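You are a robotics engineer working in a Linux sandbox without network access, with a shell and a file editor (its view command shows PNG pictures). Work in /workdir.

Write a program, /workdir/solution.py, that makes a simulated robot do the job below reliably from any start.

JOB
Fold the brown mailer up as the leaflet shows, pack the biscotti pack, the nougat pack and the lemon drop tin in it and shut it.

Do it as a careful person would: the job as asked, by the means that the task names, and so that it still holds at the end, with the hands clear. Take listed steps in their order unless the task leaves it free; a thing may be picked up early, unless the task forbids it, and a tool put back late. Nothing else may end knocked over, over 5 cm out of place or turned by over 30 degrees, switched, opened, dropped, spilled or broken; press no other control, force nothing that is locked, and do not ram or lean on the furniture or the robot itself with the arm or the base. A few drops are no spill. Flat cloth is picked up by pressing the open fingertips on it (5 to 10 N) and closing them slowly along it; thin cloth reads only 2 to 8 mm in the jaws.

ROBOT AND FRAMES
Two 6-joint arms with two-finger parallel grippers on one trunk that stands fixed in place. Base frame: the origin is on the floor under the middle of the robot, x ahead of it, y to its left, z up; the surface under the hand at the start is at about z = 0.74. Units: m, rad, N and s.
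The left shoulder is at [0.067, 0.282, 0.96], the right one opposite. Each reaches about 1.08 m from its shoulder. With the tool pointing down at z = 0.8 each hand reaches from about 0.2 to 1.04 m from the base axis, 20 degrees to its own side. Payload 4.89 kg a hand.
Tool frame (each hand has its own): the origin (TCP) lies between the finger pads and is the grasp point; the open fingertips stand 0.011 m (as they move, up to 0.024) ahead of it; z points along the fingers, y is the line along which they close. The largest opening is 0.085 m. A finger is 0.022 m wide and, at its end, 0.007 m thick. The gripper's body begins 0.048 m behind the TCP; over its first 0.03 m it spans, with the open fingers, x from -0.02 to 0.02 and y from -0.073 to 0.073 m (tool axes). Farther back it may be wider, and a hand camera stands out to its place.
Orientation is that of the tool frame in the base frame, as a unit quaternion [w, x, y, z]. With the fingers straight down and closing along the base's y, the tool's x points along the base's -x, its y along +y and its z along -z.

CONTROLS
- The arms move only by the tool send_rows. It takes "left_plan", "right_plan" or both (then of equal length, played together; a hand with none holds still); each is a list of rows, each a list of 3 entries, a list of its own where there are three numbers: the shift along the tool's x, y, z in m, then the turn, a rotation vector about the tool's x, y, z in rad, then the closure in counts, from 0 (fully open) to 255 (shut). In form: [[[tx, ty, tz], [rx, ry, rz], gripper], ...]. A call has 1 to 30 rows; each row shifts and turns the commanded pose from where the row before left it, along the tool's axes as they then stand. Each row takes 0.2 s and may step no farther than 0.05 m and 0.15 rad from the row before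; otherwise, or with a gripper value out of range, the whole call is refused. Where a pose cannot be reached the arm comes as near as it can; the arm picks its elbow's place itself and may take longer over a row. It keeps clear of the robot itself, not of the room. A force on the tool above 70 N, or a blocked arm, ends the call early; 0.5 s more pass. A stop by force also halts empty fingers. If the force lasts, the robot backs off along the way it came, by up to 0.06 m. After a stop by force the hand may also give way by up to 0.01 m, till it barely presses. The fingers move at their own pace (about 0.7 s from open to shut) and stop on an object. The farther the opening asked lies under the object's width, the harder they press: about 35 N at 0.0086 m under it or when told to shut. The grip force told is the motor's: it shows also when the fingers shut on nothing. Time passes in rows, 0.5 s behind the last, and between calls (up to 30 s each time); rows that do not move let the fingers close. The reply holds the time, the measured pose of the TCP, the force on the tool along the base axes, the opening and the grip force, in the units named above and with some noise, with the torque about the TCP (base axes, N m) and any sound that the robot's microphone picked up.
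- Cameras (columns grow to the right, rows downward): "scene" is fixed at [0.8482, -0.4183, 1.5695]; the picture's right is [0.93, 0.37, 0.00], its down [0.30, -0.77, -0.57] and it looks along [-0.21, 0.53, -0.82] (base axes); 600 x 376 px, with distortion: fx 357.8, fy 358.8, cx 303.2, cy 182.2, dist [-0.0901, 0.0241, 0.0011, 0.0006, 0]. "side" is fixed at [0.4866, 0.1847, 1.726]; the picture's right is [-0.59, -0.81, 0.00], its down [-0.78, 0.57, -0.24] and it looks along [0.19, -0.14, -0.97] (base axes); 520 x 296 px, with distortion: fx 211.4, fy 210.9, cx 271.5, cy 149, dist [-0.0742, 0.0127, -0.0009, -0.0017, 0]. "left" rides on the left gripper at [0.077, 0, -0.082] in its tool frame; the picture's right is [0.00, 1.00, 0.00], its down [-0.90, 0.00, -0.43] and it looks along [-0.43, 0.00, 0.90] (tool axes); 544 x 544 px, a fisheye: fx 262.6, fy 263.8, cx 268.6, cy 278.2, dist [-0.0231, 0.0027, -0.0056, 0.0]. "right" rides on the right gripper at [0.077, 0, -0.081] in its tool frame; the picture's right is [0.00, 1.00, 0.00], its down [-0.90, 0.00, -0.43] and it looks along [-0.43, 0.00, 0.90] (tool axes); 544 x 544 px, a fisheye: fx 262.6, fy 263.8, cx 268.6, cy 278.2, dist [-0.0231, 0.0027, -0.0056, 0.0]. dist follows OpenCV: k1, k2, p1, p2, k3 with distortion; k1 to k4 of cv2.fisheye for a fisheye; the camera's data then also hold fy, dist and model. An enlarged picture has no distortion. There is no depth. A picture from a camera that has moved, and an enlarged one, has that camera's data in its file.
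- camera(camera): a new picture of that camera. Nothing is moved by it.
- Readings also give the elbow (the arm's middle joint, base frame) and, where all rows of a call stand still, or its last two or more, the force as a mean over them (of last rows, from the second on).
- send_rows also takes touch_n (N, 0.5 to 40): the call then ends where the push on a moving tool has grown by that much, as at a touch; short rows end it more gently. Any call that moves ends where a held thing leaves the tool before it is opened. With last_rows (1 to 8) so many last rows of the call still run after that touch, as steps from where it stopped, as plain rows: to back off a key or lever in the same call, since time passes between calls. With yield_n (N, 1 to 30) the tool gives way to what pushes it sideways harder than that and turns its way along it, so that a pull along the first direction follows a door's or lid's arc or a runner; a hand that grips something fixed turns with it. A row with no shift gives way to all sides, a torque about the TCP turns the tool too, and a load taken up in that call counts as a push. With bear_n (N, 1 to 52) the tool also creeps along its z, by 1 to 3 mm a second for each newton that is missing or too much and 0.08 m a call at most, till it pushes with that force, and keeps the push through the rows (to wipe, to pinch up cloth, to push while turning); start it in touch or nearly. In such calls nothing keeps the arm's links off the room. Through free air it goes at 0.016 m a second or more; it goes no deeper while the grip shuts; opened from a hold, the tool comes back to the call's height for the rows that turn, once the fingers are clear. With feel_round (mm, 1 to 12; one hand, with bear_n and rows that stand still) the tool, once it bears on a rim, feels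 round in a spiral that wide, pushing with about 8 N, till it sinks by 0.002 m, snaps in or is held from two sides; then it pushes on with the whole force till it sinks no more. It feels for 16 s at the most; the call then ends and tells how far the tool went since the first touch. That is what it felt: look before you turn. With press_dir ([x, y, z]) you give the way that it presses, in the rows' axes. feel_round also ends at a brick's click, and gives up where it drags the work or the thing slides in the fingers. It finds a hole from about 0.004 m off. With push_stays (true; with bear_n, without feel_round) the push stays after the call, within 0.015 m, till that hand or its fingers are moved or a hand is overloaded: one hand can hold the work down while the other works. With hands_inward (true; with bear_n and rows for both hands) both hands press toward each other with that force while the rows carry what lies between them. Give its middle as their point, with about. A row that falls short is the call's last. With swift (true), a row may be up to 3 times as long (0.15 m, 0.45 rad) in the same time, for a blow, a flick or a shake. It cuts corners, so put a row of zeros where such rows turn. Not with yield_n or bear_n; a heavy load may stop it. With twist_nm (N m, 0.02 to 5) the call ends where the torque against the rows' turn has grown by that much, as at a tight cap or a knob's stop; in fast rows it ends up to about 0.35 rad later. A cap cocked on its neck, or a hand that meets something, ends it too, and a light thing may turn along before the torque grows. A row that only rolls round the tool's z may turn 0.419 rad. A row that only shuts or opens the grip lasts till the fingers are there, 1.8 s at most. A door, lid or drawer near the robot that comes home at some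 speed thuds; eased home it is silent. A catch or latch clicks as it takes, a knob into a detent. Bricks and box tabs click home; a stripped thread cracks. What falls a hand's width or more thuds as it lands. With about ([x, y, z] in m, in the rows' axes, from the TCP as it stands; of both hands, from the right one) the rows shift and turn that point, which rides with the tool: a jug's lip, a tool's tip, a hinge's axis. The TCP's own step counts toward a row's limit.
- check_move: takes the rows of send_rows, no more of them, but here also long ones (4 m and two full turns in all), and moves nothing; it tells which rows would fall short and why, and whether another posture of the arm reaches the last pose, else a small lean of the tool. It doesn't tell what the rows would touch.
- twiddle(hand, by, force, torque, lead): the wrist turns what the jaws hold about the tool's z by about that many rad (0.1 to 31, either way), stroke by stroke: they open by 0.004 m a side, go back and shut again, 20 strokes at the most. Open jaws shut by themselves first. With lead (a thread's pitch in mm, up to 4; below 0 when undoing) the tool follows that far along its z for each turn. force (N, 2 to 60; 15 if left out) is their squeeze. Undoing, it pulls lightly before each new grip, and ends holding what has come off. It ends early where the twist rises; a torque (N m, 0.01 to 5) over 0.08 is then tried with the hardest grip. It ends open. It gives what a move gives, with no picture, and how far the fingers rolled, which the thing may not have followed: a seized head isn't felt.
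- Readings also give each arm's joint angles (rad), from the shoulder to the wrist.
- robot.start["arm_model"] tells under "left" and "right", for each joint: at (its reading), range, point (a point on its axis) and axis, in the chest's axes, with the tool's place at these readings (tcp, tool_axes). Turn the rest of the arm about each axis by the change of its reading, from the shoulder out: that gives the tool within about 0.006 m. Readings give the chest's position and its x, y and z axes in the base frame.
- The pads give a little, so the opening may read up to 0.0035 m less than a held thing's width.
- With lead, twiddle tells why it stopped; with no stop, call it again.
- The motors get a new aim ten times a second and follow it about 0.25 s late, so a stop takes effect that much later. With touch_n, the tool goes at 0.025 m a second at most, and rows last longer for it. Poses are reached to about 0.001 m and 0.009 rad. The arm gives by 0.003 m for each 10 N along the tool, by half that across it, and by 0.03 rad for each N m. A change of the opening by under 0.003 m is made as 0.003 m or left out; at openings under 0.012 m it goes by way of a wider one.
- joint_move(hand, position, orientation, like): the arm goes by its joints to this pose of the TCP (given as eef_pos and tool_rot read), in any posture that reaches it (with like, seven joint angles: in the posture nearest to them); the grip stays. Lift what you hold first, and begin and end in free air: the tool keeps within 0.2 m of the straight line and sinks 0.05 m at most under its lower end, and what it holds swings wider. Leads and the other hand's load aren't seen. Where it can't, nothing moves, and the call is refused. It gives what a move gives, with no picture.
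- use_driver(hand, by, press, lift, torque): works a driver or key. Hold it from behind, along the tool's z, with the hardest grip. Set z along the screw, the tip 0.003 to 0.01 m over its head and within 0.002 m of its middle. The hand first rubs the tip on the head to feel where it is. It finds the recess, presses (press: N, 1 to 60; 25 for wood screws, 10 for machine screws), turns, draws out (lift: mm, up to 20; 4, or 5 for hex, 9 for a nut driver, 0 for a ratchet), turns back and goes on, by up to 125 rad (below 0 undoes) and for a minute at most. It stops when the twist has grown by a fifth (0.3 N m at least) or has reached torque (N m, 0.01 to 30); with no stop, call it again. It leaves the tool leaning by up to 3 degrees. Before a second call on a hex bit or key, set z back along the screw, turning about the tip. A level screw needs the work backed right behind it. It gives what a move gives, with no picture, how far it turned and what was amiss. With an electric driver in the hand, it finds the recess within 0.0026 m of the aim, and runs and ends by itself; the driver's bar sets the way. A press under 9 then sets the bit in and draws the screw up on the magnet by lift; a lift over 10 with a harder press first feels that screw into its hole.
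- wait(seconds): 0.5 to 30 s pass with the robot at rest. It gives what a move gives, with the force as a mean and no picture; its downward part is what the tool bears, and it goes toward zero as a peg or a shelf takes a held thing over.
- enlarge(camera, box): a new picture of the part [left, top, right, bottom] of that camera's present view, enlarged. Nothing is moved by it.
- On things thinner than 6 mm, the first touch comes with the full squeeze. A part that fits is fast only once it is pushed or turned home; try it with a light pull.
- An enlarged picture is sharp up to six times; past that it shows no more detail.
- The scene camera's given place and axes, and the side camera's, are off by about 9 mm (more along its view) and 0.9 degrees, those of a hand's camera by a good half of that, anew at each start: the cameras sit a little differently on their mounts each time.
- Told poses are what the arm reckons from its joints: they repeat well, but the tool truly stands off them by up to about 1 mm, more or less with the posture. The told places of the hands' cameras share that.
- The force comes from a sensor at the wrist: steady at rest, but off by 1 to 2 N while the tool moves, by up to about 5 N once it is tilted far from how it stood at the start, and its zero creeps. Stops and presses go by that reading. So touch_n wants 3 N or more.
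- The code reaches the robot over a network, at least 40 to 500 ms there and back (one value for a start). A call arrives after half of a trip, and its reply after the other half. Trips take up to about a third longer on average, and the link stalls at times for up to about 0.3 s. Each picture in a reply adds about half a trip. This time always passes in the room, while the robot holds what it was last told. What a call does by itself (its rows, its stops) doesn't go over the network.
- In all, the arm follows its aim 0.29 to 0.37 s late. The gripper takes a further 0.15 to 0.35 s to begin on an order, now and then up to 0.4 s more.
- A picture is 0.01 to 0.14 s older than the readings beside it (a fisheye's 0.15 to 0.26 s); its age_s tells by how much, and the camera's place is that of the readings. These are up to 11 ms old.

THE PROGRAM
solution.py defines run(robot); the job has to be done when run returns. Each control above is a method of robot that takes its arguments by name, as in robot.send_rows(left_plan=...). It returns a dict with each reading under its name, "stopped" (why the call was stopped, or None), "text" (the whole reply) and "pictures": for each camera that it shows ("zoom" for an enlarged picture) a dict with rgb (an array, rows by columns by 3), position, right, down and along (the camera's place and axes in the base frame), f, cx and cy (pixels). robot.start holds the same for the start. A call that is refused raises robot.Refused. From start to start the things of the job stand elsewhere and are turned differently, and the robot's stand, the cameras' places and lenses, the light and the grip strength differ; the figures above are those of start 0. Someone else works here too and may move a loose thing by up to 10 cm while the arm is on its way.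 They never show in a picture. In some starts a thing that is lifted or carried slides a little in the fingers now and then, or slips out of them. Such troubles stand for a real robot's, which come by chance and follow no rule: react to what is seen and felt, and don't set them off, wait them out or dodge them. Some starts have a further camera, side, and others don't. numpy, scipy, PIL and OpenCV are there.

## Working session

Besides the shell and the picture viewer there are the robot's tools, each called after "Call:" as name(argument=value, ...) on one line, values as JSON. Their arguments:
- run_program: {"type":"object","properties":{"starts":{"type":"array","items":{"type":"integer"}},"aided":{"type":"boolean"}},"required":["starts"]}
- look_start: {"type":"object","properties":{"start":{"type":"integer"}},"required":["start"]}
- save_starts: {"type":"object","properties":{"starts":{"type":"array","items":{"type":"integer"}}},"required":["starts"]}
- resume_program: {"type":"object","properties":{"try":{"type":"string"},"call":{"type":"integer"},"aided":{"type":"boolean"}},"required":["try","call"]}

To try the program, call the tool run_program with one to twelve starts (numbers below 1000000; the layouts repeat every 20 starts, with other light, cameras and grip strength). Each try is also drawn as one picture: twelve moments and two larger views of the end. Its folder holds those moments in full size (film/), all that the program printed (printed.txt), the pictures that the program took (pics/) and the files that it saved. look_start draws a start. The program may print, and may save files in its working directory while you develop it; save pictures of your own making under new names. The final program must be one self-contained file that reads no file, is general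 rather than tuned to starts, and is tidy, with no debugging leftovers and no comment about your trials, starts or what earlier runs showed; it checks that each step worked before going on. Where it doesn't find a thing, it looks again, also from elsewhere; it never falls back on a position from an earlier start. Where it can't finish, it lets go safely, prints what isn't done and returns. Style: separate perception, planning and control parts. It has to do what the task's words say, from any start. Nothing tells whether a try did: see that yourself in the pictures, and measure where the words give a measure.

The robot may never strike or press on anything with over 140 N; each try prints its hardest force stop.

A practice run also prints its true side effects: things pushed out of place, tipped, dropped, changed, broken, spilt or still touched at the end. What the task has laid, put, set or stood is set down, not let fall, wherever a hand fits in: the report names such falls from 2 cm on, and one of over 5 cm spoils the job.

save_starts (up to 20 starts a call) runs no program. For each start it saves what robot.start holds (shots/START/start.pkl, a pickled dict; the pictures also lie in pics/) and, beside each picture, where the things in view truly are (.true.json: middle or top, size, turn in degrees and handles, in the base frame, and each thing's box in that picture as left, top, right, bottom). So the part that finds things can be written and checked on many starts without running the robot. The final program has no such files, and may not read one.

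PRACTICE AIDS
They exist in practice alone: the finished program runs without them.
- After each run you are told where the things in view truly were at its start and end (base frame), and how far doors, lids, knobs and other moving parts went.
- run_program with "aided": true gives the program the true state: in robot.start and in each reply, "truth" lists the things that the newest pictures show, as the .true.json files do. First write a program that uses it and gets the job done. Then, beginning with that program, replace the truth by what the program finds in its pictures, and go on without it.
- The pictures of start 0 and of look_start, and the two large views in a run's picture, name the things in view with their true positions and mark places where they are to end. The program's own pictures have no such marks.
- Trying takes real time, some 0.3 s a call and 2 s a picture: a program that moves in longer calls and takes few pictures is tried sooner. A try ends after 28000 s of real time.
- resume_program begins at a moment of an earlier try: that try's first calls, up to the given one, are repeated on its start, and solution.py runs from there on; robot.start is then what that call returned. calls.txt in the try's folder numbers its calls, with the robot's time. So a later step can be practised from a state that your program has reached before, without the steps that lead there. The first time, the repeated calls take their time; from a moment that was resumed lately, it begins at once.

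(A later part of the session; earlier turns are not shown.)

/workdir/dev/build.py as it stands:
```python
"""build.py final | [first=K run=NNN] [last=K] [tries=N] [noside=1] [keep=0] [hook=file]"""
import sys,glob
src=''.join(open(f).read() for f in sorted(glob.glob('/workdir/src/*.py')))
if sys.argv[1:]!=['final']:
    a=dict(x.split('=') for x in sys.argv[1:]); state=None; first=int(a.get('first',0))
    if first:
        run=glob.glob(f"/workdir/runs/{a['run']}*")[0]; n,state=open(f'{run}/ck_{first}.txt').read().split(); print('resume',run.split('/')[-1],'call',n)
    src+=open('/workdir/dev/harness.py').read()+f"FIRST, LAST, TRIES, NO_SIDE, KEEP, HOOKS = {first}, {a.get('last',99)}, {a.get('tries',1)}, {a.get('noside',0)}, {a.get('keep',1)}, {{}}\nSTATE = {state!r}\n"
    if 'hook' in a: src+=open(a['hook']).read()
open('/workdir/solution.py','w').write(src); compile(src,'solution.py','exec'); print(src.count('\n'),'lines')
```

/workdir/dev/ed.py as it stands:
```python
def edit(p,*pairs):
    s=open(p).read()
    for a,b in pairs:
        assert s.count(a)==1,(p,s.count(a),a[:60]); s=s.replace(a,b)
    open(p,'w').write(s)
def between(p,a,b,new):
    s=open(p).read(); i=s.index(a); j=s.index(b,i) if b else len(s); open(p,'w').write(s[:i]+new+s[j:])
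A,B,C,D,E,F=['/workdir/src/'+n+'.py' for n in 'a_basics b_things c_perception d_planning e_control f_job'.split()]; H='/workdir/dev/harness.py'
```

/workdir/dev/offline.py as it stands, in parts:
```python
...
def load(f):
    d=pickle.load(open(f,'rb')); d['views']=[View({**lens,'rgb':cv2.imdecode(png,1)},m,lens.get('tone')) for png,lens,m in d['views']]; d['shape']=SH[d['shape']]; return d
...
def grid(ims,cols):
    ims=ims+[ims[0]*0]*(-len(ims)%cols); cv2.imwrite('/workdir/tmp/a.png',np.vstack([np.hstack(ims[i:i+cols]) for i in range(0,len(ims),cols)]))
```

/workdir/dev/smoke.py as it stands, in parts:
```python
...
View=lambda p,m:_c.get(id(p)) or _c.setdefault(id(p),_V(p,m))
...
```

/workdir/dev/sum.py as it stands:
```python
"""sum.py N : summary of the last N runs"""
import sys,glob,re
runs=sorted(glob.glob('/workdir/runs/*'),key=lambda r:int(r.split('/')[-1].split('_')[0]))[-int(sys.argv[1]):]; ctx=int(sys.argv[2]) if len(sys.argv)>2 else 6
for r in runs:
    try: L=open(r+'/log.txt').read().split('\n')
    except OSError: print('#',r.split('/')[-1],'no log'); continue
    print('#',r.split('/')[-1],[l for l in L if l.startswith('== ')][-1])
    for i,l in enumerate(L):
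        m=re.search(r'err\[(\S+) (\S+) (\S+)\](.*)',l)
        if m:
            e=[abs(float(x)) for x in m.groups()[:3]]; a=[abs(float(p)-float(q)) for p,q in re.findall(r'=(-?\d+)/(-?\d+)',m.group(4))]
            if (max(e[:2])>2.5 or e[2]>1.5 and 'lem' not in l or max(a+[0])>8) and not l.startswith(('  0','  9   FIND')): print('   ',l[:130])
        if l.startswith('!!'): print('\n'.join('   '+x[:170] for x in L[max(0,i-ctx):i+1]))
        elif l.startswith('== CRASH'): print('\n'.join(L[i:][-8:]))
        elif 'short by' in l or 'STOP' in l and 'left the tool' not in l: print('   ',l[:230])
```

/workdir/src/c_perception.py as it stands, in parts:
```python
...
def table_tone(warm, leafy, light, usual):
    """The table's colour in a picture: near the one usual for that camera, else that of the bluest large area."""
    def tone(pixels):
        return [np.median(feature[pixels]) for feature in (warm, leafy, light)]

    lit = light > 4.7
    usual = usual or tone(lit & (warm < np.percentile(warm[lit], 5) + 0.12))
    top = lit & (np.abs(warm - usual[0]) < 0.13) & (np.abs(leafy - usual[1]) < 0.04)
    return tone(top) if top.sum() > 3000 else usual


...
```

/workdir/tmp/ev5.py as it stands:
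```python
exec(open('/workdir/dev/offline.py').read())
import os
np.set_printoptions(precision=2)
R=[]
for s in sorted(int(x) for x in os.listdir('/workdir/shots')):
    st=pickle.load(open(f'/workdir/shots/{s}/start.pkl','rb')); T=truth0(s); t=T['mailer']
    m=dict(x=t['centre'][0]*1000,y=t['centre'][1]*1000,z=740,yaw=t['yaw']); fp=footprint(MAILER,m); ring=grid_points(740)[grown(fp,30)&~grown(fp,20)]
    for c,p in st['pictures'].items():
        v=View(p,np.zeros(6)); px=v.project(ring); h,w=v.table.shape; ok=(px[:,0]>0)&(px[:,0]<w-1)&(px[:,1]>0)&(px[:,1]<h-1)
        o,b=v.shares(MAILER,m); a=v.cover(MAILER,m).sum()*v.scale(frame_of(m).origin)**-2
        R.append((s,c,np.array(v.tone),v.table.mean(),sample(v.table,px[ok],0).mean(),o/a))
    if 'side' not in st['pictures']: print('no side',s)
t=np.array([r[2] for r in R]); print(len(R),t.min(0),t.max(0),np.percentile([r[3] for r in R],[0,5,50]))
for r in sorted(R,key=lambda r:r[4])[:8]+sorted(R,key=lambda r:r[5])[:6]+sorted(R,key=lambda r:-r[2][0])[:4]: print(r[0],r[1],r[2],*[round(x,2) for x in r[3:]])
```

```bash
cd /workdir && cat > tmp/ev6.py <<'EOF'
exec(open('/workdir/dev/offline.py').read())
ims=[]
for s,c in ((211,'side'),(203,'scene'),(3,'scene'),(214,'right')):
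    v=View(pickle.load(open(f'/workdir/shots/{s}/start.pkl','rb'))['pictures'][c],np.zeros(6))
    m=np.zeros((*v.table.shape,3),np.uint8); m[v.table]=(90,90,90); m[v.colours['brown']]=(0,140,200); m[v.colours['red']]=(0,0,255); m[v.colours['blue']]=(255,0,0); m[v.colours['gold']]=(0,255,255)
    ims+=[cv2.resize(a,(450,270)) for a in (v.lens['rgb'][:,:,::-1],m)]
grid(ims,2)
EOF
python3 tmp/ev6.py; python3 dev/build.py tries=4 last=2 && python3 dev/smoke.py 12 0 2>&1 | tail -2
```

```text
1839 lines
TypeError: <lambda>() takes 2 positional arguments but 3 were given
```

View /workdir/tmp/a.png

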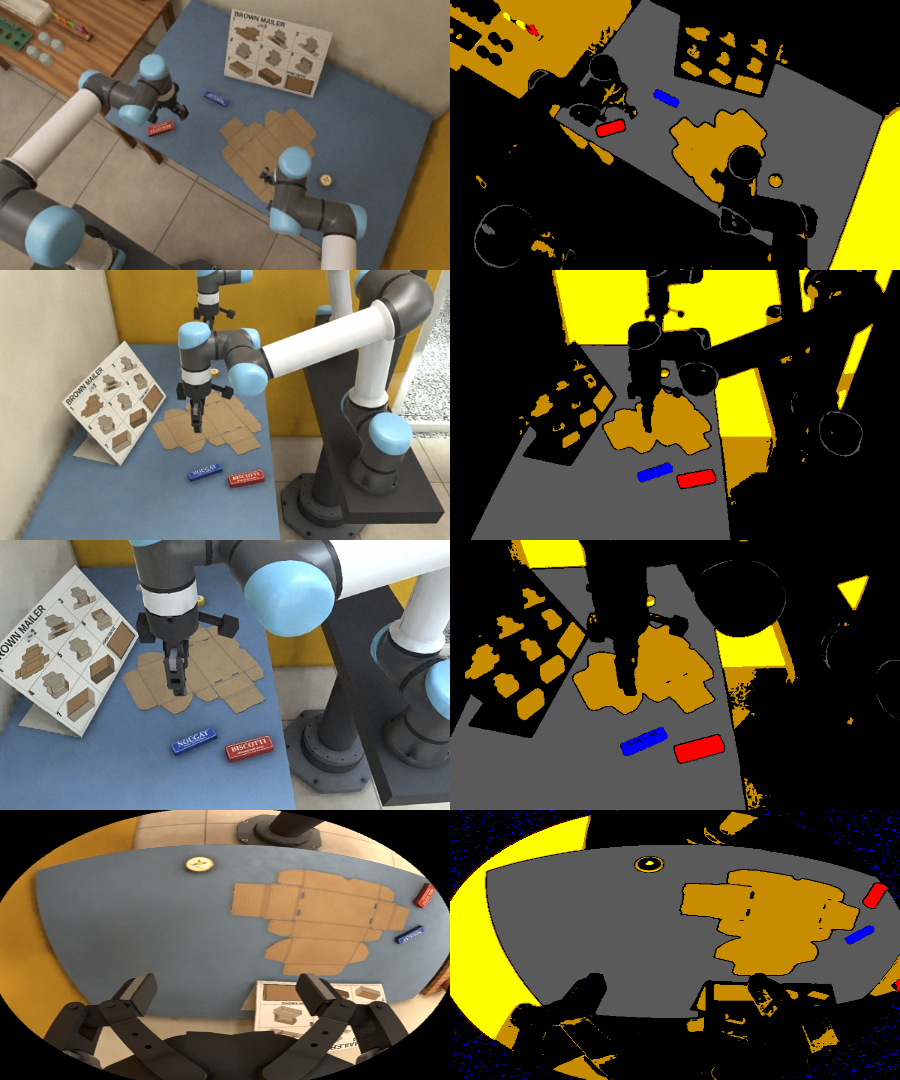

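```bash
cd /workdir && python3 - <<'EOF'
exec(open('dev/ed.py').read())
edit(C,("""    lit = light > 4.7
    usual = usual or tone(lit & (warm < np.percentile(warm[lit], 5) + 0.12))""","""    lit = (light > 4.7) & (np.abs(leafy - 0.01) < 0.06)
    usual = usual or tone(lit & (warm < np.percentile(warm[lit], 8) + 0.12))"""))
EOF
python3 tmp/ev5.py | head -4; grep -n "View" dev/smoke.py
```

```text
160 [-0.46 -0.02  5.49] [-0.04  0.04  6.22] [0.13 0.17 0.28]
203 scene [-0.3   0.03  5.95] 0.19 0.48 0.71
17 scene [-0.18  0.    5.86] 0.27 0.53 0.83
215 scene [-0.21  0.01  5.74] 0.21 0.55 0.86
21:_V,_c=View,{}
22:View=lambda p,m:_c.get(id(p)) or _c.setdefault(id(p),_V(p,m))
```

```bash
cd /workdir && sed -i 's/View=lambda p,m:/View=lambda p,m,t=None:/' dev/smoke.py && python3 dev/build.py tries=4 last=2 && python3 dev/smoke.py 12 0 2>&1 | tail -2
```

```text
1839 lines
49 calls 
== END (call 93, 0 s)
```

Call:
run_program(starts=[201,202,204,206,209,210,211,213,214], aided=true)

```text
start 201: the program ran to its end; ended at 164 s after 122 calls; force stops 0; side effects: treat box front is still touched; picture: runs/062_start201/film.png
truly, at the start (base frame, m): brown mailer middle [0.617, 0.039, 0.741], turned -72.0 degrees; biscotti pack middle [0.533, 0.36, 0.751], turned 177.0 degrees; brown mailer inside top [0.621, 0.04, 0.743], turned -72.0 degrees; nougat pack middle [0.751, 0.299, 0.749], turned -54.0 degrees; lemon drop tin middle [0.559, -0.214, 0.75], turned 90.0 degrees; brown mailer right front ear middle [0.576, -0.099, 0.741], turned to -0.0 degrees (shut 90.0, open 0.0); brown mailer left inner wall middle [0.558, 0.221, 0.741], turned to 0.0 degrees (shut 90.0, open 0.0); brown mailer right outer wall middle [0.656, -0.083, 0.741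], turned to -0.0 degrees (shut 90.0, open 0.0); brown mailer right wall top middle [0.666, -0.114, 0.741], turned to 0.0 degrees (shut 90.0, open 0.0); brown mailer right inner wall middle [0.676, -0.144, 0.741], turned to 0.0 degrees (shut 90.0, open 0.0); brown mailer left wall top middle [0.568, 0.191, 0.741], turned to 0.0 degrees (shut 90.0, open 0.0); brown mailer front wall middle [0.538, 0.013, 0.741], turned to 0.0 degrees (shut 90.0, open 0.0); brown mailer left outer wall middle [0.578, 0.16, 0.741], turned to -0.0 degrees (shut 90.0, open 0.0); brown mailer left front ear middle [0.503, 0.126, 0.741], turned to -0.0 degrees (shut 90.0, open 0.0); brown mailer left back ear middle [0.658, 0.176, 0.741], turned to 0.0 degrees (shut 90.0, open 0.0); brown mailer right back ear middle [0.731, -0.049, 0.741], turned to 0.0 degrees (shut 90.0, open 0.0)
truly, at the end (base frame, m): brown mailer middle [0.565, 0.0, 0.742], turned -89.0 degrees; biscotti pack middle [0.533, 0.36, 0.751], turned 177.0 degrees; brown mailer inside top [0.569, 0.0, 0.743], turned -89.0 degrees; nougat pack middle [0.754, 0.3, 0.749], turned 0.0 degrees; lemon drop tin middle [0.559, -0.328, 0.75], turned 45.0 degrees; brown mailer front wall middle [0.511, 0.0, 0.77], turned to 89.9 degrees (shut 90.0, open 0.0); brown mailer right front ear middle [0.512, -0.119, 0.769], turned to -1.1 degrees (shut 90.0, open 0.0); brown mailer right outer wall middle [0.567, -0.127, 0.742], turned to 0.0 degrees (shut 90.0, open 0.0); brown mailer left front ear middle [0.509, 0.118, 0.769], turned to -1.1 degrees (shut 90.0, open 0.0); brown mailer back wall middle [0.648, 0.001, 0.742], turned to -0.0 degrees (shut 90.0, open 0.0); brown mailer right wall top middle [0.567, -0.16, 0.742], turned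 to -0.0 degrees (shut 90.0, open 0.0); brown mailer left outer wall middle [0.564, 0.128, 0.742], turned to 0.1 degrees (shut 90.0, open 0.0); brown mailer right back ear middle [0.648, -0.117, 0.742], turned to 0.1 degrees (shut 90.0, open 0.0); brown mailer right inner wall middle [0.567, -0.191, 0.742], turned to -0.0 degrees (shut 90.0, open 0.0); brown mailer left wall top middle [0.563, 0.16, 0.742], turned to 0.0 degrees (shut 90.0, open 0.0); brown mailer left back ear middle [0.646, 0.12, 0.742], turned to 0.6 degrees (shut 90.0, open 0.0)
truly, parts that move: brown mailer right front ear turns from 90 (shut) to 0 (open) degrees: -0 at the start, -8.2 to -0 on the way, -1.1 at the end; brown mailer left inner wall turns from 90 (shut) to 0 (open) degrees: 0 at the start, 0 to 0 on the way, 0 at the end; brown mailer right outer wall turns from 90 (shut) to 0 (open) degrees: -0 at the start, -0 to 0.1 on the way, 0 at the end; brown mailer right wall top turns from 90 (shut) to 0 (open) degrees: 0 at the start, 0 to 0 on the way, -0 at the end; brown mailer right inner wall turns from 90 (shut) to 0 (open) degrees: 0 at the start, 0 to 0 on the way, -0 at the end; brown mailer left wall top turns from 90 (shut) to 0 (open) degrees: 0 at the start, 0 to 0 on the way, 0 at the end; brown mailer front wall turns from 90 (shut) to 0 (open) degrees: 0 at the start, 0 to 140.4 on the way, 89.9 at the end; brown mailer left outer wall turns from 90 (shut) to 0 (open) degrees: -0 at the start, -0 to 0.1 on the way, 0.1 at the end

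start 202: the program ran to its end; ended at 160 s after 101 calls; force stops 0; side effects: treat box front is still touched; picture: runs/062_start202/film.png
truly, at the start (base frame, m): brown mailer middle [0.502, 0.026, 0.741], turned -93.0 degrees; biscotti pack middle [0.548, 0.355, 0.751], turned -76.0 degrees; brown mailer inside top [0.506, 0.026, 0.743], turned -93.0 degrees; nougat pack middle [0.717, 0.286, 0.749], turned 30.0 degrees; lemon drop tin middle [0.679, -0.187, 0.75], turned -62.0 degrees; brown mailer left inner wall middle [0.514, 0.217, 0.741], turned to 0.0 degrees (shut 90.0, open 0.0); brown mailer right back ear middle [0.577, -0.097, 0.741], turned to 0.0 degrees (shut 90.0, open 0.0); brown mailer right lid wing middle [0.661, -0.092, 0.741], turned to 0.0 degrees (shut 90.0, open 0.0); brown mailer left wall top middle [0.512, 0.186, 0.741], turned to 0.0 degrees (shut 90.0, open 0.0); brown mailer right wall top middle [0.493, -0.134, 0.741], turned to 0.0 degrees (shut 90.0, open 0.0); brown mailer right outer wall middle [0.495, -0.101, 0.741], turned to -0.0 degrees (shut 90.0, open 0.0); brown mailer right inner wall middle [0.491, -0.165, 0.741], turned to 0.0 degrees (shut 90.0, open 0.0); brown mailer left outer wall middle [0.51, 0.153, 0.741], turned to -0.0 degrees (shut 90.0, open 0.0); brown mailer left front ear middle [0.428, 0.149, 0.741], turned to -0.0 degrees (shut 90.0, open 0.0); brown mailer lid middle [0.667, 0.016, 0.741], turned to -0.0 degrees (shut 90.0, open 0.0); brown mailer back wall middle [0.585, 0.021, 0.741], turned to -0.0 degrees (shut 90.0, open 0.0)
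truly, at the end (base frame, m): brown mailer middle [0.56, 0.001, 0.742], turned -89.0 degrees; biscotti pack middle [0.548, 0.355, 0.751], turned -76.0 degrees; brown mailer inside top [0.564, 0.001, 0.744], turned -89.0 degrees; nougat pack middle [0.717, 0.286, 0.749], turned 30.0 degrees; lemon drop tin middle [0.706, -0.244, 0.75], turned -107.0 degrees; brown mailer front wall middle [0.506, 0.0, 0.772], turned to 89.2 degrees (shut 90.0, open 0.0); brown mailer right front ear middle [0.507, -0.118, 0.771], turned to -1.0 degrees (shut 90.0, open 0.0); brown mailer right outer wall middle [0.562, -0.126, 0.743], turned to 0.0 degrees (shut 90.0, open 0.0); brown mailer left front ear middle [0.504, 0.119, 0.77], turned to -1.0 degrees (shut 90.0, open 0.0); brown mailer back wall middle [0.643, 0.002, 0.742], turned to 0.3 degrees (shut 90.0, open 0.0); brown mailer right wall top middle [0.562, -0.159, 0.743], turned to -0.0 degrees (shut 90.0, open 0.0); brown mailer left outer wall middle [0.558, 0.129, 0.742], turned to 0.2 degrees (shut 90.0, open 0.0); brown mailer right back ear middle [0.643, -0.116, 0.742], turned to 0.0 degrees (shut 90.0, open 0.0); brown mailer right inner wall middle [0.563, -0.191, 0.743], turned to -0.0 degrees (shut 90.0, open 0.0); brown mailer left wall top middle [0.558, 0.161, 0.742], turned to 0.0 degrees (shut 90.0, open 0.0); brown mailer left back ear middle [0.64, 0.121, 0.742], turned to 0.2 degrees (shut 90.0, open 0.0)
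truly, parts that move: brown mailer left inner wall turns from 90 (shut) to 0 (open) degrees: 0 at the start, 0 to 0 on the way, 0 at the end; brown mailer right back ear turns from 90 (shut) to 0 (open) degrees: 0 at the start, 0 to 0.1 on the way, 0 at the end; brown mailer right lid wing turns from 90 (shut) to 0 (open) degrees: 0 at the start, 0 to 0 on the way, 0 at the end; brown mailer left wall top turns from 90 (shut) to 0 (open) degrees: 0 at the start, 0 to 0 on the way, 0 at the end; brown mailer right wall top turns from 90 (shut) to 0 (open) degrees: 0 at the start, 0 to 0 on the way, -0 at the end; brown mailer right outer wall turns from 90 (shut) to 0 (open) degrees: -0 at the start, -0 to 0.1 on the way, 0 at the end; brown mailer right inner wall turns from 90 (shut) to 0 (open) degrees: 0 at the start, 0 to 0 on the way, -0 at the end; brown mailer left outer wall turns from 90 (shut) to 0 (open) degrees: -0 at the start, -0 to 0.2 on the way, 0.2 at the end

start 204: the program ran to its end; ended at 220 s after 125 calls; force stops 0; side effects: treat box front is still touched; picture: runs/062_start204/film.png
truly, at the start (base frame, m): brown mailer middle [0.523, -0.077, 0.741], turned -119.0 degrees; biscotti pack middle [0.551, 0.314, 0.751], turned 87.0 degrees; brown mailer inside top [0.526, -0.079, 0.743], turned -119.0 degrees; nougat pack middle [0.737, 0.234, 0.749], turned -115.0 degrees; lemon drop tin middle [0.742, -0.373, 0.75], turned 108.0 degrees; brown mailer right lid wing middle [0.615, -0.252, 0.741], turned to 0.0 degrees (shut 90.0, open 0.0); brown mailer lid middle [0.667, -0.157, 0.741], turned to -0.0 degrees (shut 90.0, open 0.0); brown mailer right back ear middle [0.537, -0.221, 0.741], turned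 to 0.0 degrees (shut 90.0, open 0.0); brown mailer tuck flap middle [0.735, -0.194, 0.741], turned to -0.0 degrees (shut 90.0, open 0.0); brown mailer back wall middle [0.596, -0.118, 0.741], turned to -0.0 degrees (shut 90.0, open 0.0); brown mailer right outer wall middle [0.461, -0.189, 0.741], turned to -0.0 degrees (shut 90.0, open 0.0); brown mailer right wall top middle [0.446, -0.217, 0.741], turned to 0.0 degrees (shut 90.0, open 0.0); brown mailer left lid wing middle [0.72, -0.062, 0.741], turned to 0.0 degrees (shut 90.0, open 0.0); brown mailer left inner wall middle [0.615, 0.09, 0.741], turned to 0.0 degrees (shut 90.0, open 0.0); brown mailer right inner wall middle [0.43, -0.245, 0.741], turned to 0.0 degrees (shut 90.0, open 0.0); brown mailer left wall top middle [0.6, 0.063, 0.741], turned to 0.0 degrees (shut 90.0, open 0.0)
truly, at the end (base frame, m): brown mailer middle [0.561, 0.0, 0.742], turned -89.0 degrees; biscotti pack middle [0.552, 0.324, 0.751], turned -180.0 degrees; brown mailer inside top [0.565, 0.0, 0.744], turned -89.0 degrees; nougat pack middle [0.745, 0.236, 0.749], turned 0.0 degrees; lemon drop tin middle [0.742, -0.373, 0.75], turned 108.0 degrees; brown mailer front wall middle [0.507, 0.0, 0.771], turned to 89.7 degrees (shut 90.0, open 0.0); brown mailer right front ear middle [0.508, -0.119, 0.77], turned to -1.0 degrees (shut 90.0, open 0.0); brown mailer right outer wall middle [0.563, -0.127, 0.743], turned to 0.0 degrees (shut 90.0, open 0.0); brown mailer left front ear middle [0.505, 0.118, 0.769], turned to -1.0 degrees (shut 90.0, open 0.0); brown mailer back wall middle [0.644, 0.001, 0.742], turned to 0.1 degrees (shut 90.0, open 0.0); brown mailer right wall top middle [0.563, -0.16, 0.743], turned to -0.0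 degrees (shut 90.0, open 0.0); brown mailer left outer wall middle [0.559, 0.128, 0.742], turned to 0.3 degrees (shut 90.0, open 0.0); brown mailer right back ear middle [0.644, -0.117, 0.743], turned to 0.0 degrees (shut 90.0, open 0.0); brown mailer right inner wall middle [0.563, -0.191, 0.743], turned to -0.0 degrees (shut 90.0, open 0.0); brown mailer left wall top middle [0.559, 0.16, 0.742], turned to 0.0 degrees (shut 90.0, open 0.0); brown mailer left back ear middle [0.641, 0.12, 0.742], turned to 0.3 degrees (shut 90.0, open 0.0)
truly, parts that move: brown mailer right lid wing turns from 90 (shut) to 0 (open) degrees: 0 at the start, 0 to 0 on the way, 0 at the end; brown mailer lid turns from 90 (shut) to 0 (open) degrees: -0 at the start, -0 to 0.2 on the way, 0.2 at the end; brown mailer right back ear turns from 90 (shut) to 0 (open) degrees: 0 at the start, 0 to 0 on the way, 0 at the end; brown mailer tuck flap turns from 90 (shut) to 0 (open) degrees: -0 at the start, -0 to -0 on the way, -0 at the end; brown mailer back wall turns from 90 (shut) to 0 (open) degrees: -0 at the start, -0 to 0.9 on the way, 0.1 at the end; brown mailer right outer wall turns from 90 (shut) to 0 (open) degrees: -0 at the start, -0 to 0.1 on the way, 0 at the end; brown mailer right wall top turns from 90 (shut) to 0 (open) degrees: 0 at the start, 0 to 0 on the way, -0 at the end; brown mailer left lid wing turns from 90 (shut) to 0 (open) degrees: 0 at the start, 0 to 0 on the way, 0 at the end

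start 206: the program ran to its end; ended at 176 s after 128 calls; force stops 0; side effects: treat box front is still touched; picture: runs/062_start206/film.png
truly, at the start (base frame, m): brown mailer middle [0.558, -0.014, 0.741], turned 10.0 degrees; biscotti pack middle [0.36, 0.312, 0.751], turned 112.0 degrees; brown mailer inside top [0.557, -0.01, 0.743], turned 10.0 degrees; nougat pack middle [0.564, 0.405, 0.749], turned 99.0 degrees; lemon drop tin middle [0.52, -0.301, 0.75], turned 175.0 degrees; brown mailer front wall middle [0.573, -0.095, 0.741], turned to 0.0 degrees (shut 90.0, open 0.0); brown mailer left front ear middle [0.456, -0.116, 0.741], turned to -0.0 degrees (shut 90.0, open 0.0); brown mailer left outer wall middle [0.433, -0.037, 0.741], turned to -0.0 degrees (shut 90.0, open 0.0); brown mailer right front ear middle [0.689, -0.073, 0.741], turned to -0.0 degrees (shut 90.0, open 0.0); brown mailer left wall top middle [0.401, -0.043, 0.741], turned to 0.0 degrees (shut 90.0, open 0.0); brown mailer left inner wall middle [0.37, -0.049, 0.741], turned to 0.0 degrees (shut 90.0, open 0.0); brown mailer right outer wall middle [0.683, 0.009, 0.741], turned to -0.0 degrees (shut 90.0, open 0.0); brown mailer back wall middle [0.543, 0.068, 0.741], turned to -0.0 degrees (shut 90.0, open 0.0); brown mailer left back ear middle [0.427, 0.045, 0.741], turned to 0.0 degrees (shut 90.0, open 0.0); brown mailer right wall top middle [0.715, 0.015, 0.741], turned to 0.0 degrees (shut 90.0, open 0.0); brown mailer right lid wing middle [0.635, 0.168, 0.741], turned to 0.0 degrees (shut 90.0, open 0.0)
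truly, at the end (base frame, m): brown mailer middle [0.518, 0.0, 0.742], turned -89.0 degrees; biscotti pack middle [0.36, 0.312, 0.751], turned 112.0 degrees; brown mailer inside top [0.522, 0.0, 0.743], turned -89.0 degrees; nougat pack middle [0.564, 0.405, 0.749], turned 99.0 degrees; lemon drop tin middle [0.522, -0.328, 0.75], turned 130.0 degrees; brown mailer front wall middle [0.464, -0.001, 0.77], turned to 89.5 degrees (shut 90.0, open 0.0); brown mailer right front ear middle [0.465, -0.119, 0.769], turned to -1.1 degrees (shut 90.0, open 0.0); brown mailer right outer wall middle [0.519, -0.128, 0.742], turned to 0.1 degrees (shut 90.0, open 0.0); brown mailer left front ear middle [0.463, 0.118, 0.769], turned to -1.1 degrees (shut 90.0, open 0.0); brown mailer back wall middle [0.601, 0.001, 0.742], turned to -0.0 degrees (shut 90.0, open 0.0); brown mailer right wall top middle [0.52, -0.16, 0.742], turned to -0.0 degrees (shut 90.0, open 0.0); brown mailer left outer wall middle [0.517, 0.127, 0.742], turned to 0.0 degrees (shut 90.0, open 0.0); brown mailer right back ear middle [0.601, -0.118, 0.742], turned to 0.1 degrees (shut 90.0, open 0.0); brown mailer right inner wall middle [0.52, -0.192, 0.742], turned to -0.0 degrees (shut 90.0, open 0.0); brown mailer left wall top middle [0.517, 0.16, 0.742], turned to 0.0 degrees (shut 90.0, open 0.0); brown mailer left back ear middle [0.599, 0.119, 0.742], turned to 0.6 degrees (shut 90.0, open 0.0)
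truly, parts that move: brown mailer front wall turns from 90 (shut) to 0 (open) degrees: 0 at the start, 0 to 140 on the way, 89.5 at the end; brown mailer left front ear turns from 90 (shut) to 0 (open) degrees: -0 at the start, -7.5 to -0 on the way, -1.1 at the end; brown mailer left outer wall turns from 90 (shut) to 0 (open) degrees: -0 at the start, -0 to 0.1 on the way, 0 at the end; brown mailer right front ear turns from 90 (shut) to 0 (open) degrees: -0 at the start, -7.5 to -0 on the way, -1.1 at the end; brown mailer left wall top turns from 90 (shut) to 0 (open) degrees: 0 at the start, 0 to 0 on the way, 0 at the end; brown mailer left inner wall turns from 90 (shut) to 0 (open) degrees: 0 at the start, 0 to 0 on the way, -0 at the end; brown mailer right outer wall turns from 90 (shut) to 0 (open) degrees: -0 at the start, -0 to 0.1 on the way, 0.1 at the end; brown mailer back wall turns from 90 (shut) to 0 (open) degrees: -0 at the start, -0 to 0.7 on the way, -0 at the end

start 209: the program ran to its end; ended at 166 s after 121 calls; force stops 0; side effects: treat box front is still touched; picture: runs/062_start209/film.png
truly, at the start (base frame, m): brown mailer middle [0.502, -0.081, 0.741], turned -96.0 degrees; biscotti pack middle [0.502, 0.238, 0.751], turned -51.0 degrees; brown mailer inside top [0.506, -0.081, 0.743], turned -96.0 degrees; nougat pack middle [0.657, 0.203, 0.749], turned -138.0 degrees; lemon drop tin middle [0.657, -0.325, 0.75], turned 26.0 degrees; brown mailer right back ear middle [0.571, -0.207, 0.741], turned to 0.0 degrees (shut 90.0, open 0.0); brown mailer right lid wing middle [0.655, -0.206, 0.741], turned to 0.0 degrees (shut 90.0, open 0.0); brown mailer left inner wall middle [0.522, 0.11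, 0.741], turned to 0.0 degrees (shut 90.0, open 0.0); brown mailer right inner wall middle [0.482, -0.272, 0.741], turned to 0.0 degrees (shut 90.0, open 0.0); brown mailer right wall top middle [0.485, -0.24, 0.741], turned to 0.0 degrees (shut 90.0, open 0.0); brown mailer left wall top middle [0.518, 0.078, 0.741], turned to 0.0 degrees (shut 90.0, open 0.0); brown mailer left back ear middle [0.595, 0.029, 0.741], turned to 0.0 degrees (shut 90.0, open 0.0); brown mailer right outer wall middle [0.489, -0.208, 0.741], turned to -0.0 degrees (shut 90.0, open 0.0); brown mailer left lid wing middle [0.677, 0.01, 0.741], turned to 0.0 degrees (shut 90.0, open 0.0); brown mailer left outer wall middle [0.515, 0.046, 0.741], turned to -0.0 degrees (shut 90.0, open 0.0); brown mailer lid middle [0.665, -0.098, 0.741], turned to -0.0 degrees (shut 90.0, open 0.0)
truly, at the end (base frame, m): brown mailer middle [0.513, 0.001, 0.742], turned -89.0 degrees; biscotti pack middle [0.5, 0.324, 0.751], turned 0.0 degrees; brown mailer inside top [0.517, 0.001, 0.743], turned -89.0 degrees; nougat pack middle [0.701, 0.236, 0.749], turned 180.0 degrees; lemon drop tin middle [0.657, -0.325, 0.75], turned 26.0 degrees; brown mailer front wall middle [0.459, 0.001, 0.77], turned to 90.2 degrees (shut 90.0, open 0.0); brown mailer right front ear middle [0.46, -0.118, 0.769], turned to -1.1 degrees (shut 90.0, open 0.0); brown mailer right outer wall middle [0.515, -0.126, 0.742], turned to 0.0 degrees (shut 90.0, open 0.0); brown mailer left front ear middle [0.457, 0.119, 0.769], turned to -1.1 degrees (shut 90.0, open 0.0); brown mailer back wall middle [0.596, 0.002, 0.742], turned to -0.0 degrees (shut 90.0, open 0.0); brown mailer right wall top middle [0.515, -0.159, 0.742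], turned to -0.0 degrees (shut 90.0, open 0.0); brown mailer left outer wall middle [0.512, 0.129, 0.742], turned to 0.1 degrees (shut 90.0, open 0.0); brown mailer right back ear middle [0.596, -0.116, 0.742], turned to 0.1 degrees (shut 90.0, open 0.0); brown mailer right inner wall middle [0.516, -0.19, 0.742], turned to -0.0 degrees (shut 90.0, open 0.0); brown mailer left wall top middle [0.511, 0.161, 0.742], turned to 0.0 degrees (shut 90.0, open 0.0); brown mailer left back ear middle [0.593, 0.121, 0.742], turned to 0.3 degrees (shut 90.0, open 0.0)
truly, parts that move: brown mailer right back ear turns from 90 (shut) to 0 (open) degrees: 0 at the start, 0 to 0.1 on the way, 0.1 at the end; brown mailer right lid wing turns from 90 (shut) to 0 (open) degrees: 0 at the start, 0 to 0 on the way, 0 at the end; brown mailer left inner wall turns from 90 (shut) to 0 (open) degrees: 0 at the start, 0 to 0 on the way, 0 at the end; brown mailer right inner wall turns from 90 (shut) to 0 (open) degrees: 0 at the start, 0 to 0 on the way, -0 at the end; brown mailer right wall top turns from 90 (shut) to 0 (open) degrees: 0 at the start, 0 to 0 on the way, -0 at the end; brown mailer left wall top turns from 90 (shut) to 0 (open) degrees: 0 at the start, 0 to 0 on the way, 0 at the end; brown mailer left back ear turns from 90 (shut) to 0 (open) degrees: 0 at the start, 0 to 0.4 on the way, 0.3 at the end; brown mailer right outer wall turns from 90 (shut) to 0 (open) degrees: -0 at the start, -0 to 0.1 on the way, 0 at the end

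start 210: the program ran to its end; ended at 194 s after 103 calls; force stops 0; side effects: treat box front is still touched; picture: runs/062_start210/film.png
truly, at the start (base frame, m): brown mailer middle [0.526, -0.041, 0.741], turned -50.0 degrees; biscotti pack middle [0.491, 0.378, 0.751], turned 30.0 degrees; brown mailer inside top [0.529, -0.038, 0.743], turned -50.0 degrees; nougat pack middle [0.696, 0.211, 0.749], turned 180.0 degrees; lemon drop tin middle [0.677, -0.286, 0.75], turned 132.0 degrees; brown mailer right front ear middle [0.538, -0.184, 0.741], turned to -0.0 degrees (shut 90.0, open 0.0); brown mailer right inner wall middle [0.648, -0.189, 0.741], turned to 0.0 degrees (shut 90.0, open 0.0); brown mailer right wall top middle [0.627, -0.164, 0.741], turned to 0.0 degrees (shut 90.0, open 0.0); brown mailer right outer wall middle [0.607, -0.139, 0.741], turned to -0.0 degrees (shut 90.0, open 0.0); brown mailer right back ear middle [0.664, -0.08, 0.741], turned to 0.0 degrees (shut 90.0, open 0.0); brown mailer front wall middle [0.462, -0.094, 0.741], turned to 0.0 degrees (shut 90.0, open 0.0); brown mailer left lid wing middle [0.584, 0.148, 0.741], turned to 0.0 degrees (shut 90.0, open 0.0); brown mailer tuck flap middle [0.712, 0.113, 0.741], turned to -0.0 degrees (shut 90.0, open 0.0); brown mailer back wall middle [0.59, 0.012, 0.741], turned to -0.0 degrees (shut 90.0, open 0.0); brown mailer right lid wing middle [0.722, -0.019, 0.741], turned to 0.0 degrees (shut 90.0, open 0.0); brown mailer lid middle [0.652, 0.064, 0.741], turned to -0.0 degrees (shut 90.0, open 0.0)
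truly, at the end (base frame, m): brown mailer middle [0.506, 0.0, 0.742], turned -89.0 degrees; biscotti pack middle [0.491, 0.378, 0.751], turned 30.0 degrees; brown mailer inside top [0.51, 0.0, 0.743], turned -89.0 degrees; nougat pack middle [0.696, 0.28, 0.749], turned 90.0 degrees; lemon drop tin middle [0.677, -0.286, 0.75], turned 132.0 degrees; brown mailer front wall middle [0.452, -0.001, 0.771], turned to 90.0 degrees (shut 90.0, open 0.0); brown mailer right front ear middle [0.454, -0.12, 0.769], turned to -1.0 degrees (shut 90.0, open 0.0); brown mailer right outer wall middle [0.509, -0.128, 0.742], turned to 0.1 degrees (shut 90.0, open 0.0); brown mailer left front ear middle [0.449, 0.117, 0.769], turned to -1.0 degrees (shut 90.0, open 0.0); brown mailer back wall middle [0.589, 0.002, 0.742], turned to -0.0 degrees (shut 90.0, open 0.0); brown mailer right wall top middle [0.509, -0.16, 0.742], turned to -0.0 degrees (shut 90.0, open 0.0); brown mailer left outer wall middle [0.503, 0.127, 0.742], turned to 0.1 degrees (shut 90.0, open 0.0); brown mailer right back ear middle [0.59, -0.117, 0.742], turned to 0.1 degrees (shut 90.0, open 0.0); brown mailer right inner wall middle [0.51, -0.192, 0.742], turned to -0.0 degrees (shut 90.0, open 0.0); brown mailer left wall top middle [0.503, 0.16, 0.742], turned to 0.0 degrees (shut 90.0, open 0.0); brown mailer left back ear middle [0.585, 0.12, 0.742], turned to 0.1 degrees (shut 90.0, open 0.0)
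truly, parts that move: brown mailer right front ear turns from 90 (shut) to 0 (open) degrees: -0 at the start, -8.5 to -0 on the way, -1 at the end; brown mailer right inner wall turns from 90 (shut) to 0 (open) degrees: 0 at the start, 0 to 0 on the way, -0 at the end; brown mailer right wall top turns from 90 (shut) to 0 (open) degrees: 0 at the start, 0 to 0 on the way, -0 at the end; brown mailer right outer wall turns from 90 (shut) to 0 (open) degrees: -0 at the start, -0 to 0.1 on the way, 0.1 at the end; brown mailer right back ear turns from 90 (shut) to 0 (open) degrees: 0 at the start, 0 to 0.1 on the way, 0.1 at the end; brown mailer front wall turns from 90 (shut) to 0 (open) degrees: 0 at the start, 0 to 140.5 on the way, 90 at the end; brown mailer left lid wing turns from 90 (shut) to 0 (open) degrees: 0 at the start, 0 to 0 on the way, 0 at the end; brown mailer tuck flap turns from 90 (shut) to 0 (open) degrees: -0 at the start, -0 to -0 on the way, -0 at the end

start 211: the program ran to its end; ended at 143 s after 104 calls; force stops 0; side effects: treat box front is still touched; picture: runs/062_start211/film.png
truly, at the start (base frame, m): brown mailer middle [0.688, -0.001, 0.741], turned -109.0 degrees; biscotti pack middle [0.594, 0.445, 0.751], turned 137.0 degrees; brown mailer inside top [0.692, -0.002, 0.743], turned -109.0 degrees; nougat pack middle [0.833, 0.305, 0.749], turned 92.0 degrees; lemon drop tin middle [0.745, -0.272, 0.75], turned -124.0 degrees; brown mailer right front ear middle [0.572, -0.087, 0.741], turned to -0.0 degrees (shut 90.0, open 0.0); brown mailer right wall top middle [0.636, -0.152, 0.741], turned to 0.0 degrees (shut 90.0, open 0.0); brown mailer right outer wall middle [0.647, -0.122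, 0.741], turned to -0.0 degrees (shut 90.0, open 0.0); brown mailer right inner wall middle [0.626, -0.182, 0.741], turned to 0.0 degrees (shut 90.0, open 0.0); brown mailer left front ear middle [0.648, 0.138, 0.741], turned to -0.0 degrees (shut 90.0, open 0.0); brown mailer left inner wall middle [0.749, 0.181, 0.741], turned to 0.0 degrees (shut 90.0, open 0.0); brown mailer front wall middle [0.609, 0.026, 0.741], turned to 0.0 degrees (shut 90.0, open 0.0); brown mailer left wall top middle [0.739, 0.151, 0.741], turned to 0.0 degrees (shut 90.0, open 0.0); brown mailer right back ear middle [0.727, -0.139, 0.741], turned to 0.0 degrees (shut 90.0, open 0.0); brown mailer left outer wall middle [0.729, 0.12, 0.741], turned to -0.0 degrees (shut 90.0, open 0.0); brown mailer back wall middle [0.767, -0.027, 0.741], turned to -0.0 degrees (shut 90.0, open 0.0)
truly, at the end (base frame, m): brown mailer middle [0.666, 0.0, 0.742], turned -90.0 degrees; biscotti pack middle [0.594, 0.445, 0.751], turned 137.0 degrees; brown mailer inside top [0.67, 0.001, 0.744], turned -90.0 degrees; nougat pack middle [0.833, 0.305, 0.749], turned 92.0 degrees; lemon drop tin middle [0.776, -0.304, 0.75], turned -169.0 degrees; brown mailer front wall middle [0.612, 0.0, 0.771], turned to 89.5 degrees (shut 90.0, open 0.0); brown mailer right front ear middle [0.612, -0.118, 0.771], turned to -1.1 degrees (shut 90.0, open 0.0); brown mailer right outer wall middle [0.667, -0.127, 0.743], turned to 0.0 degrees (shut 90.0, open 0.0); brown mailer left front ear middle [0.611, 0.119, 0.77], turned to -1.1 degrees (shut 90.0, open 0.0); brown mailer back wall middle [0.749, 0.001, 0.742], turned to 0.0 degrees (shut 90.0, open 0.0); brown mailer right wall top middle [0.667, -0.159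, 0.743], turned to 0.0 degrees (shut 90.0, open 0.0); brown mailer left outer wall middle [0.665, 0.128, 0.742], turned to 0.0 degrees (shut 90.0, open 0.0); brown mailer right back ear middle [0.749, -0.118, 0.742], turned to 0.1 degrees (shut 90.0, open 0.0); brown mailer right inner wall middle [0.668, -0.191, 0.743], turned to -0.0 degrees (shut 90.0, open 0.0); brown mailer left wall top middle [0.665, 0.16, 0.742], turned to 0.0 degrees (shut 90.0, open 0.0); brown mailer left back ear middle [0.747, 0.12, 0.742], turned to 0.3 degrees (shut 90.0, open 0.0)
truly, parts that move: brown mailer right front ear turns from 90 (shut) to 0 (open) degrees: -0 at the start, -6.6 to -0 on the way, -1.1 at the end; brown mailer right wall top turns from 90 (shut) to 0 (open) degrees: 0 at the start, 0 to 0 on the way, 0 at the end; brown mailer right outer wall turns from 90 (shut) to 0 (open) degrees: -0 at the start, -0 to 0.1 on the way, 0 at the end; brown mailer right inner wall turns from 90 (shut) to 0 (open) degrees: 0 at the start, 0 to 0 on the way, -0 at the end; brown mailer left front ear turns from 90 (shut) to 0 (open) degrees: -0 at the start, -6.6 to -0 on the way, -1.1 at the end; brown mailer left inner wall turns from 90 (shut) to 0 (open) degrees: 0 at the start, 0 to 0 on the way, 0 at the end; brown mailer front wall turns from 90 (shut) to 0 (open) degrees: 0 at the start, 0 to 139.3 on the way, 89.5 at the end; brown mailer left wall top turns from 90 (shut) to 0 (open) degrees: 0 at the start, 0 to 0 on the way, 0 at the end

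start 213: the program ran to its end; ended at 211 s after 162 calls; force stops 0; side effects: treat box front is still touched; picture: runs/062_start213/film.png
truly, at the start (base frame, m): brown mailer middle [0.665, 0.106, 0.741], turned -78.0 degrees; biscotti pack middle [0.563, 0.378, 0.751], turned 152.0 degrees; brown mailer inside top [0.669, 0.107, 0.743], turned -78.0 degrees; nougat pack middle [0.751, 0.323, 0.749], turned -141.0 degrees; lemon drop tin middle [0.615, -0.166, 0.75], turned 94.0 degrees; brown mailer right inner wall middle [0.704, -0.082, 0.741], turned to 0.0 degrees (shut 90.0, open 0.0); brown mailer right wall top middle [0.698, -0.051, 0.741], turned to 0.0 degrees (shut 90.0, open 0.0); brown mailer right outer wall middle [0.691, -0.019, 0.741], turned to -0.0 degrees (shut 90.0, open 0.0); brown mailer right front ear middle [0.609, -0.027, 0.741], turned to -0.0 degrees (shut 90.0, open 0.0); brown mailer left inner wall middle [0.626, 0.293, 0.741], turned to 0.0 degrees (shut 90.0, open 0.0); brown mailer left wall top middle [0.632, 0.262, 0.741], turned to 0.0 degrees (shut 90.0, open 0.0); brown mailer right back ear middle [0.769, 0.007, 0.741], turned to 0.0 degrees (shut 90.0, open 0.0); brown mailer left outer wall middle [0.639, 0.231, 0.741], turned to -0.0 degrees (shut 90.0, open 0.0); brown mailer left front ear middle [0.561, 0.205, 0.741], turned to -0.0 degrees (shut 90.0, open 0.0); brown mailer left back ear middle [0.721, 0.239, 0.741], turned to 0.0 degrees (shut 90.0, open 0.0); brown mailer front wall middle [0.584, 0.089, 0.741], turned to 0.0 degrees (shut 90.0, open 0.0)
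truly, at the end (base frame, m): brown mailer middle [0.62, 0.001, 0.742], turned -89.0 degrees; biscotti pack middle [0.561, 0.384, 0.751], turned 180.0 degrees; brown mailer inside top [0.624, 0.001, 0.743], turned -89.0 degrees; nougat pack middle [0.767, 0.336, 0.749], turned 180.0 degrees; lemon drop tin middle [0.617, -0.327, 0.75], turned 50.0 degrees; brown mailer front wall middle [0.566, 0.0, 0.771], turned to 89.8 degrees (shut 90.0, open 0.0); brown mailer right front ear middle [0.568, -0.118, 0.77], turned to -1.1 degrees (shut 90.0, open 0.0); brown mailer right outer wall middle [0.623, -0.126, 0.742], turned to 0.1 degrees (shut 90.0, open 0.0); brown mailer left front ear middle [0.563, 0.119, 0.769], turned to -1.1 degrees (shut 90.0, open 0.0); brown mailer back wall middle [0.703, 0.003, 0.742], turned to -0.0 degrees (shut 90.0, open 0.0); brown mailer right wall top middle [0.624, -0.159, 0.742], turned to -0.0 degrees (shut 90.0, open 0.0); brown mailer left outer wall middle [0.618, 0.129, 0.742], turned to 0.2 degrees (shut 90.0, open 0.0); brown mailer right back ear middle [0.704, -0.116, 0.742], turned to 0.0 degrees (shut 90.0, open 0.0); brown mailer right inner wall middle [0.624, -0.19, 0.742], turned to -0.0 degrees (shut 90.0, open 0.0); brown mailer left wall top middle [0.617, 0.161, 0.742], turned to 0.0 degrees (shut 90.0, open 0.0); brown mailer left back ear middle [0.699, 0.122, 0.742], turned to 1.0 degrees (shut 90.0, open 0.0)
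truly, parts that move: brown mailer right inner wall turns from 90 (shut) to 0 (open) degrees: 0 at the start, 0 to 0 on the way, -0 at the end; brown mailer right wall top turns from 90 (shut) to 0 (open) degrees: 0 at the start, 0 to 0 on the way, -0 at the end; brown mailer right outer wall turns from 90 (shut) to 0 (open) degrees: -0 at the start, -0 to 0.1 on the way, 0.1 at the end; brown mailer right front ear turns from 90 (shut) to 0 (open) degrees: -0 at the start, -7.7 to -0 on the way, -1.1 at the end; brown mailer left inner wall turns from 90 (shut) to 0 (open) degrees: 0 at the start, 0 to 0 on the way, 0 at the end; brown mailer left wall top turns from 90 (shut) to 0 (open) degrees: 0 at the start, 0 to 0 on the way, 0 at the end; brown mailer right back ear turns from 90 (shut) to 0 (open) degrees: 0 at the start, 0 to 0 on the way, 0 at the end; brown mailer left outer wall turns from 90 (shut) to 0 (open) degrees: -0 at the start, -0 to 0.2 on the way, 0.2 at the end
While trying to bring the blank to the workplace: the lemon drop tin slipped from the right hand.

start 214: the program ran to its end; ended at 157 s after 120 calls; force stops 0; side effects: treat box front is still touched; picture: runs/062_start214/film.png
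truly, at the start (base frame, m): brown mailer middle [0.603, -0.061, 0.741], turned -94.0 degrees; biscotti pack middle [0.499, 0.212, 0.751], turned -28.0 degrees; brown mailer inside top [0.607, -0.061, 0.743], turned -94.0 degrees; nougat pack middle [0.679, 0.192, 0.749], turned -55.0 degrees; lemon drop tin middle [0.482, -0.338, 0.75], turned 53.0 degrees; brown mailer right inner wall middle [0.59, -0.252, 0.741], turned to 0.0 degrees (shut 90.0, open 0.0); brown mailer right wall top middle [0.592, -0.22, 0.741], turned to 0.0 degrees (shut 90.0, open 0.0); brown mailer right back ear middle [0.676, -0.185, 0.741], turned to 0.0 degrees (shut 90.0, open 0.0); brown mailer right outer wall middle [0.594, -0.188, 0.741], turned to -0.0 degrees (shut 90.0, open 0.0); brown mailer left inner wall middle [0.617, 0.13, 0.741], turned to 0.0 degrees (shut 90.0, open 0.0); brown mailer left front ear middle [0.53, 0.063, 0.741], turned to -0.0 degrees (shut 90.0, open 0.0); brown mailer left wall top middle [0.614, 0.099, 0.741], turned to 0.0 degrees (shut 90.0, open 0.0); brown mailer left outer wall middle [0.612, 0.066, 0.741], turned to -0.0 degrees (shut 90.0, open 0.0); brown mailer right lid wing middle [0.76, -0.18, 0.741], turned to 0.0 degrees (shut 90.0, open 0.0); brown mailer right front ear middle [0.513, -0.173, 0.741], turned to -0.0 degrees (shut 90.0, open 0.0); brown mailer left back ear middle [0.693, 0.052, 0.741], turned to 0.0 degrees (shut 90.0, open 0.0)
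truly, at the end (base frame, m): brown mailer middle [0.57, 0.0, 0.742], turned -89.0 degrees; biscotti pack middle [0.515, 0.324, 0.751], turned 0.0 degrees; brown mailer inside top [0.574, 0.0, 0.743], turned -89.0 degrees; nougat pack middle [0.752, 0.239, 0.749], turned 0.0 degrees; lemon drop tin middle [0.482, -0.338, 0.75], turned 53.0 degrees; brown mailer front wall middle [0.516, -0.001, 0.77], turned to 90.3 degrees (shut 90.0, open 0.0); brown mailer right front ear middle [0.517, -0.12, 0.769], turned to -1.1 degrees (shut 90.0, open 0.0); brown mailer right outer wall middle [0.572, -0.128, 0.742], turned to 0.0 degrees (shut 90.0, open 0.0); brown mailer left front ear middle [0.513, 0.118, 0.769], turned to -1.1 degrees (shut 90.0, open 0.0); brown mailer back wall middle [0.653, 0.001, 0.742], turned to -0.0 degrees (shut 90.0, open 0.0); brown mailer right wall top middle [0.572, -0.16, 0.742], turned to -0.0 degrees (shut 90.0, open 0.0); brown mailer left outer wall middle [0.568, 0.127, 0.742], turned to 0.0 degrees (shut 90.0, open 0.0); brown mailer right back ear middle [0.653, -0.117, 0.742], turned to 0.1 degrees (shut 90.0, open 0.0); brown mailer right inner wall middle [0.573, -0.192, 0.742], turned to -0.0 degrees (shut 90.0, open 0.0); brown mailer left wall top middle [0.567, 0.16, 0.742], turned to 0.0 degrees (shut 90.0, open 0.0); brown mailer left back ear middle [0.649, 0.12, 0.742], turned to 0.0 degrees (shut 90.0, open 0.0)
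truly, parts that move: brown mailer right inner wall turns from 90 (shut) to 0 (open) degrees: 0 at the start, 0 to 0 on the way, -0 at the end; brown mailer right wall top turns from 90 (shut) to 0 (open) degrees: 0 at the start, 0 to 0 on the way, -0 at the end; brown mailer right back ear turns from 90 (shut) to 0 (open) degrees: 0 at the start, 0 to 0.1 on the way, 0.1 at the end; brown mailer right outer wall turns from 90 (shut) to 0 (open) degrees: -0 at the start, -0 to 0.1 on the way, 0 at the end; brown mailer left inner wall turns from 90 (shut) to 0 (open) degrees: 0 at the start, 0 to 0 on the way, 0 at the end; brown mailer left front ear turns from 90 (shut) to 0 (open) degrees: -0 at the start, -9.6 to -0 on the way, -1.1 at the end; brown mailer left wall top turns from 90 (shut) to 0 (open) degrees: 0 at the start, 0 to 0 on the way, 0 at the end; brown mailer left outer wall turns from 90 (shut) to 0 (open) degrees: -0 at the start, -0 to 0.1 on the way, 0 at the end
```

```bash
cd /workdir && python3 dev/sum.py 9 5
```

```text
# 062_start202 == END (call 101, 158 s)
      2   FIND mai err[8.8 0.8 0.3] 0.6s
     11   FIND mai err[1.7 1.1 -1.9] 0.7s
     25   CONF lem err[-1.1 3.0 -1.4]
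     28   CONF lem err[-1.6 2.9 -1.5]
# 062_start211 == END (call 104, 142 s)
     25   CONF lem err[-3.7 -0.5 0.8]
     28   CONF lem err[-3.4 -0.6 0.0]
# 062_start210 == END (call 103, 191 s)
      2   FIND mai err[5.5 -0.4 -0.7] 0.6s
     11   FIND mai err[1.0 -5.0 -0.7] 0.6s
# 062_start213 == END (call 162, 210 s)
      2   FIND mai err[5.1 -1.9 -0.8] 0.6s
    62 grip<clasp R[257 -105 5]w50 g0
    63 grip<clasp R[257 -105 7]w54 g1 STOP  the held thing left the tool; the commanded pose is now the measured 
    64 grip<clasp R[257 -105 5]w46 g33
    65   CONF lem err[1.1 -2.1 1.6]
    66 pick<set_up R[257 -105 19]w45 STOP  the held thing left the tool; the commanded pose is now the measured 
   !! While trying to bring the blank to the workplace: the lemon drop tin slipped from the right hand.
# 062_start204 == END (call 125, 218 s)
# 062_start201 == END (call 122, 164 s)
      2   FIND mai err[-7.3 -5.1 -0.0] 0.6s
     45   CONF lem err[2.7 -1.3 -1.5]
# 062_start206 == END (call 128, 176 s)
      2   FIND mai err[-1.6 -3.3 0.1] 0.6s
     26   CONF lem err[-0.7 -3.1 1.5]
     29   CONF lem err[-1.6 -2.8 2.0]
# 062_start209 == END (call 121, 166 s)
      2   FIND mai err[8.8 -6.2 0.1] 0.6s
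     11   FIND mai err[9.7 -0.3 0.6] 0.6s
# 062_start214 == END (call 120, 157 s)
      2   FIND mai err[-0.4 5.1 -0.3] 0.6s
     12   FIND mai err[3.2 3.7 -0.2] 0.7s
     16   CONF lem err[-2.7 -0.2 -0.9]
     16   FIND lem err[-2.7 -0.2 -0.9] 0.1s
```

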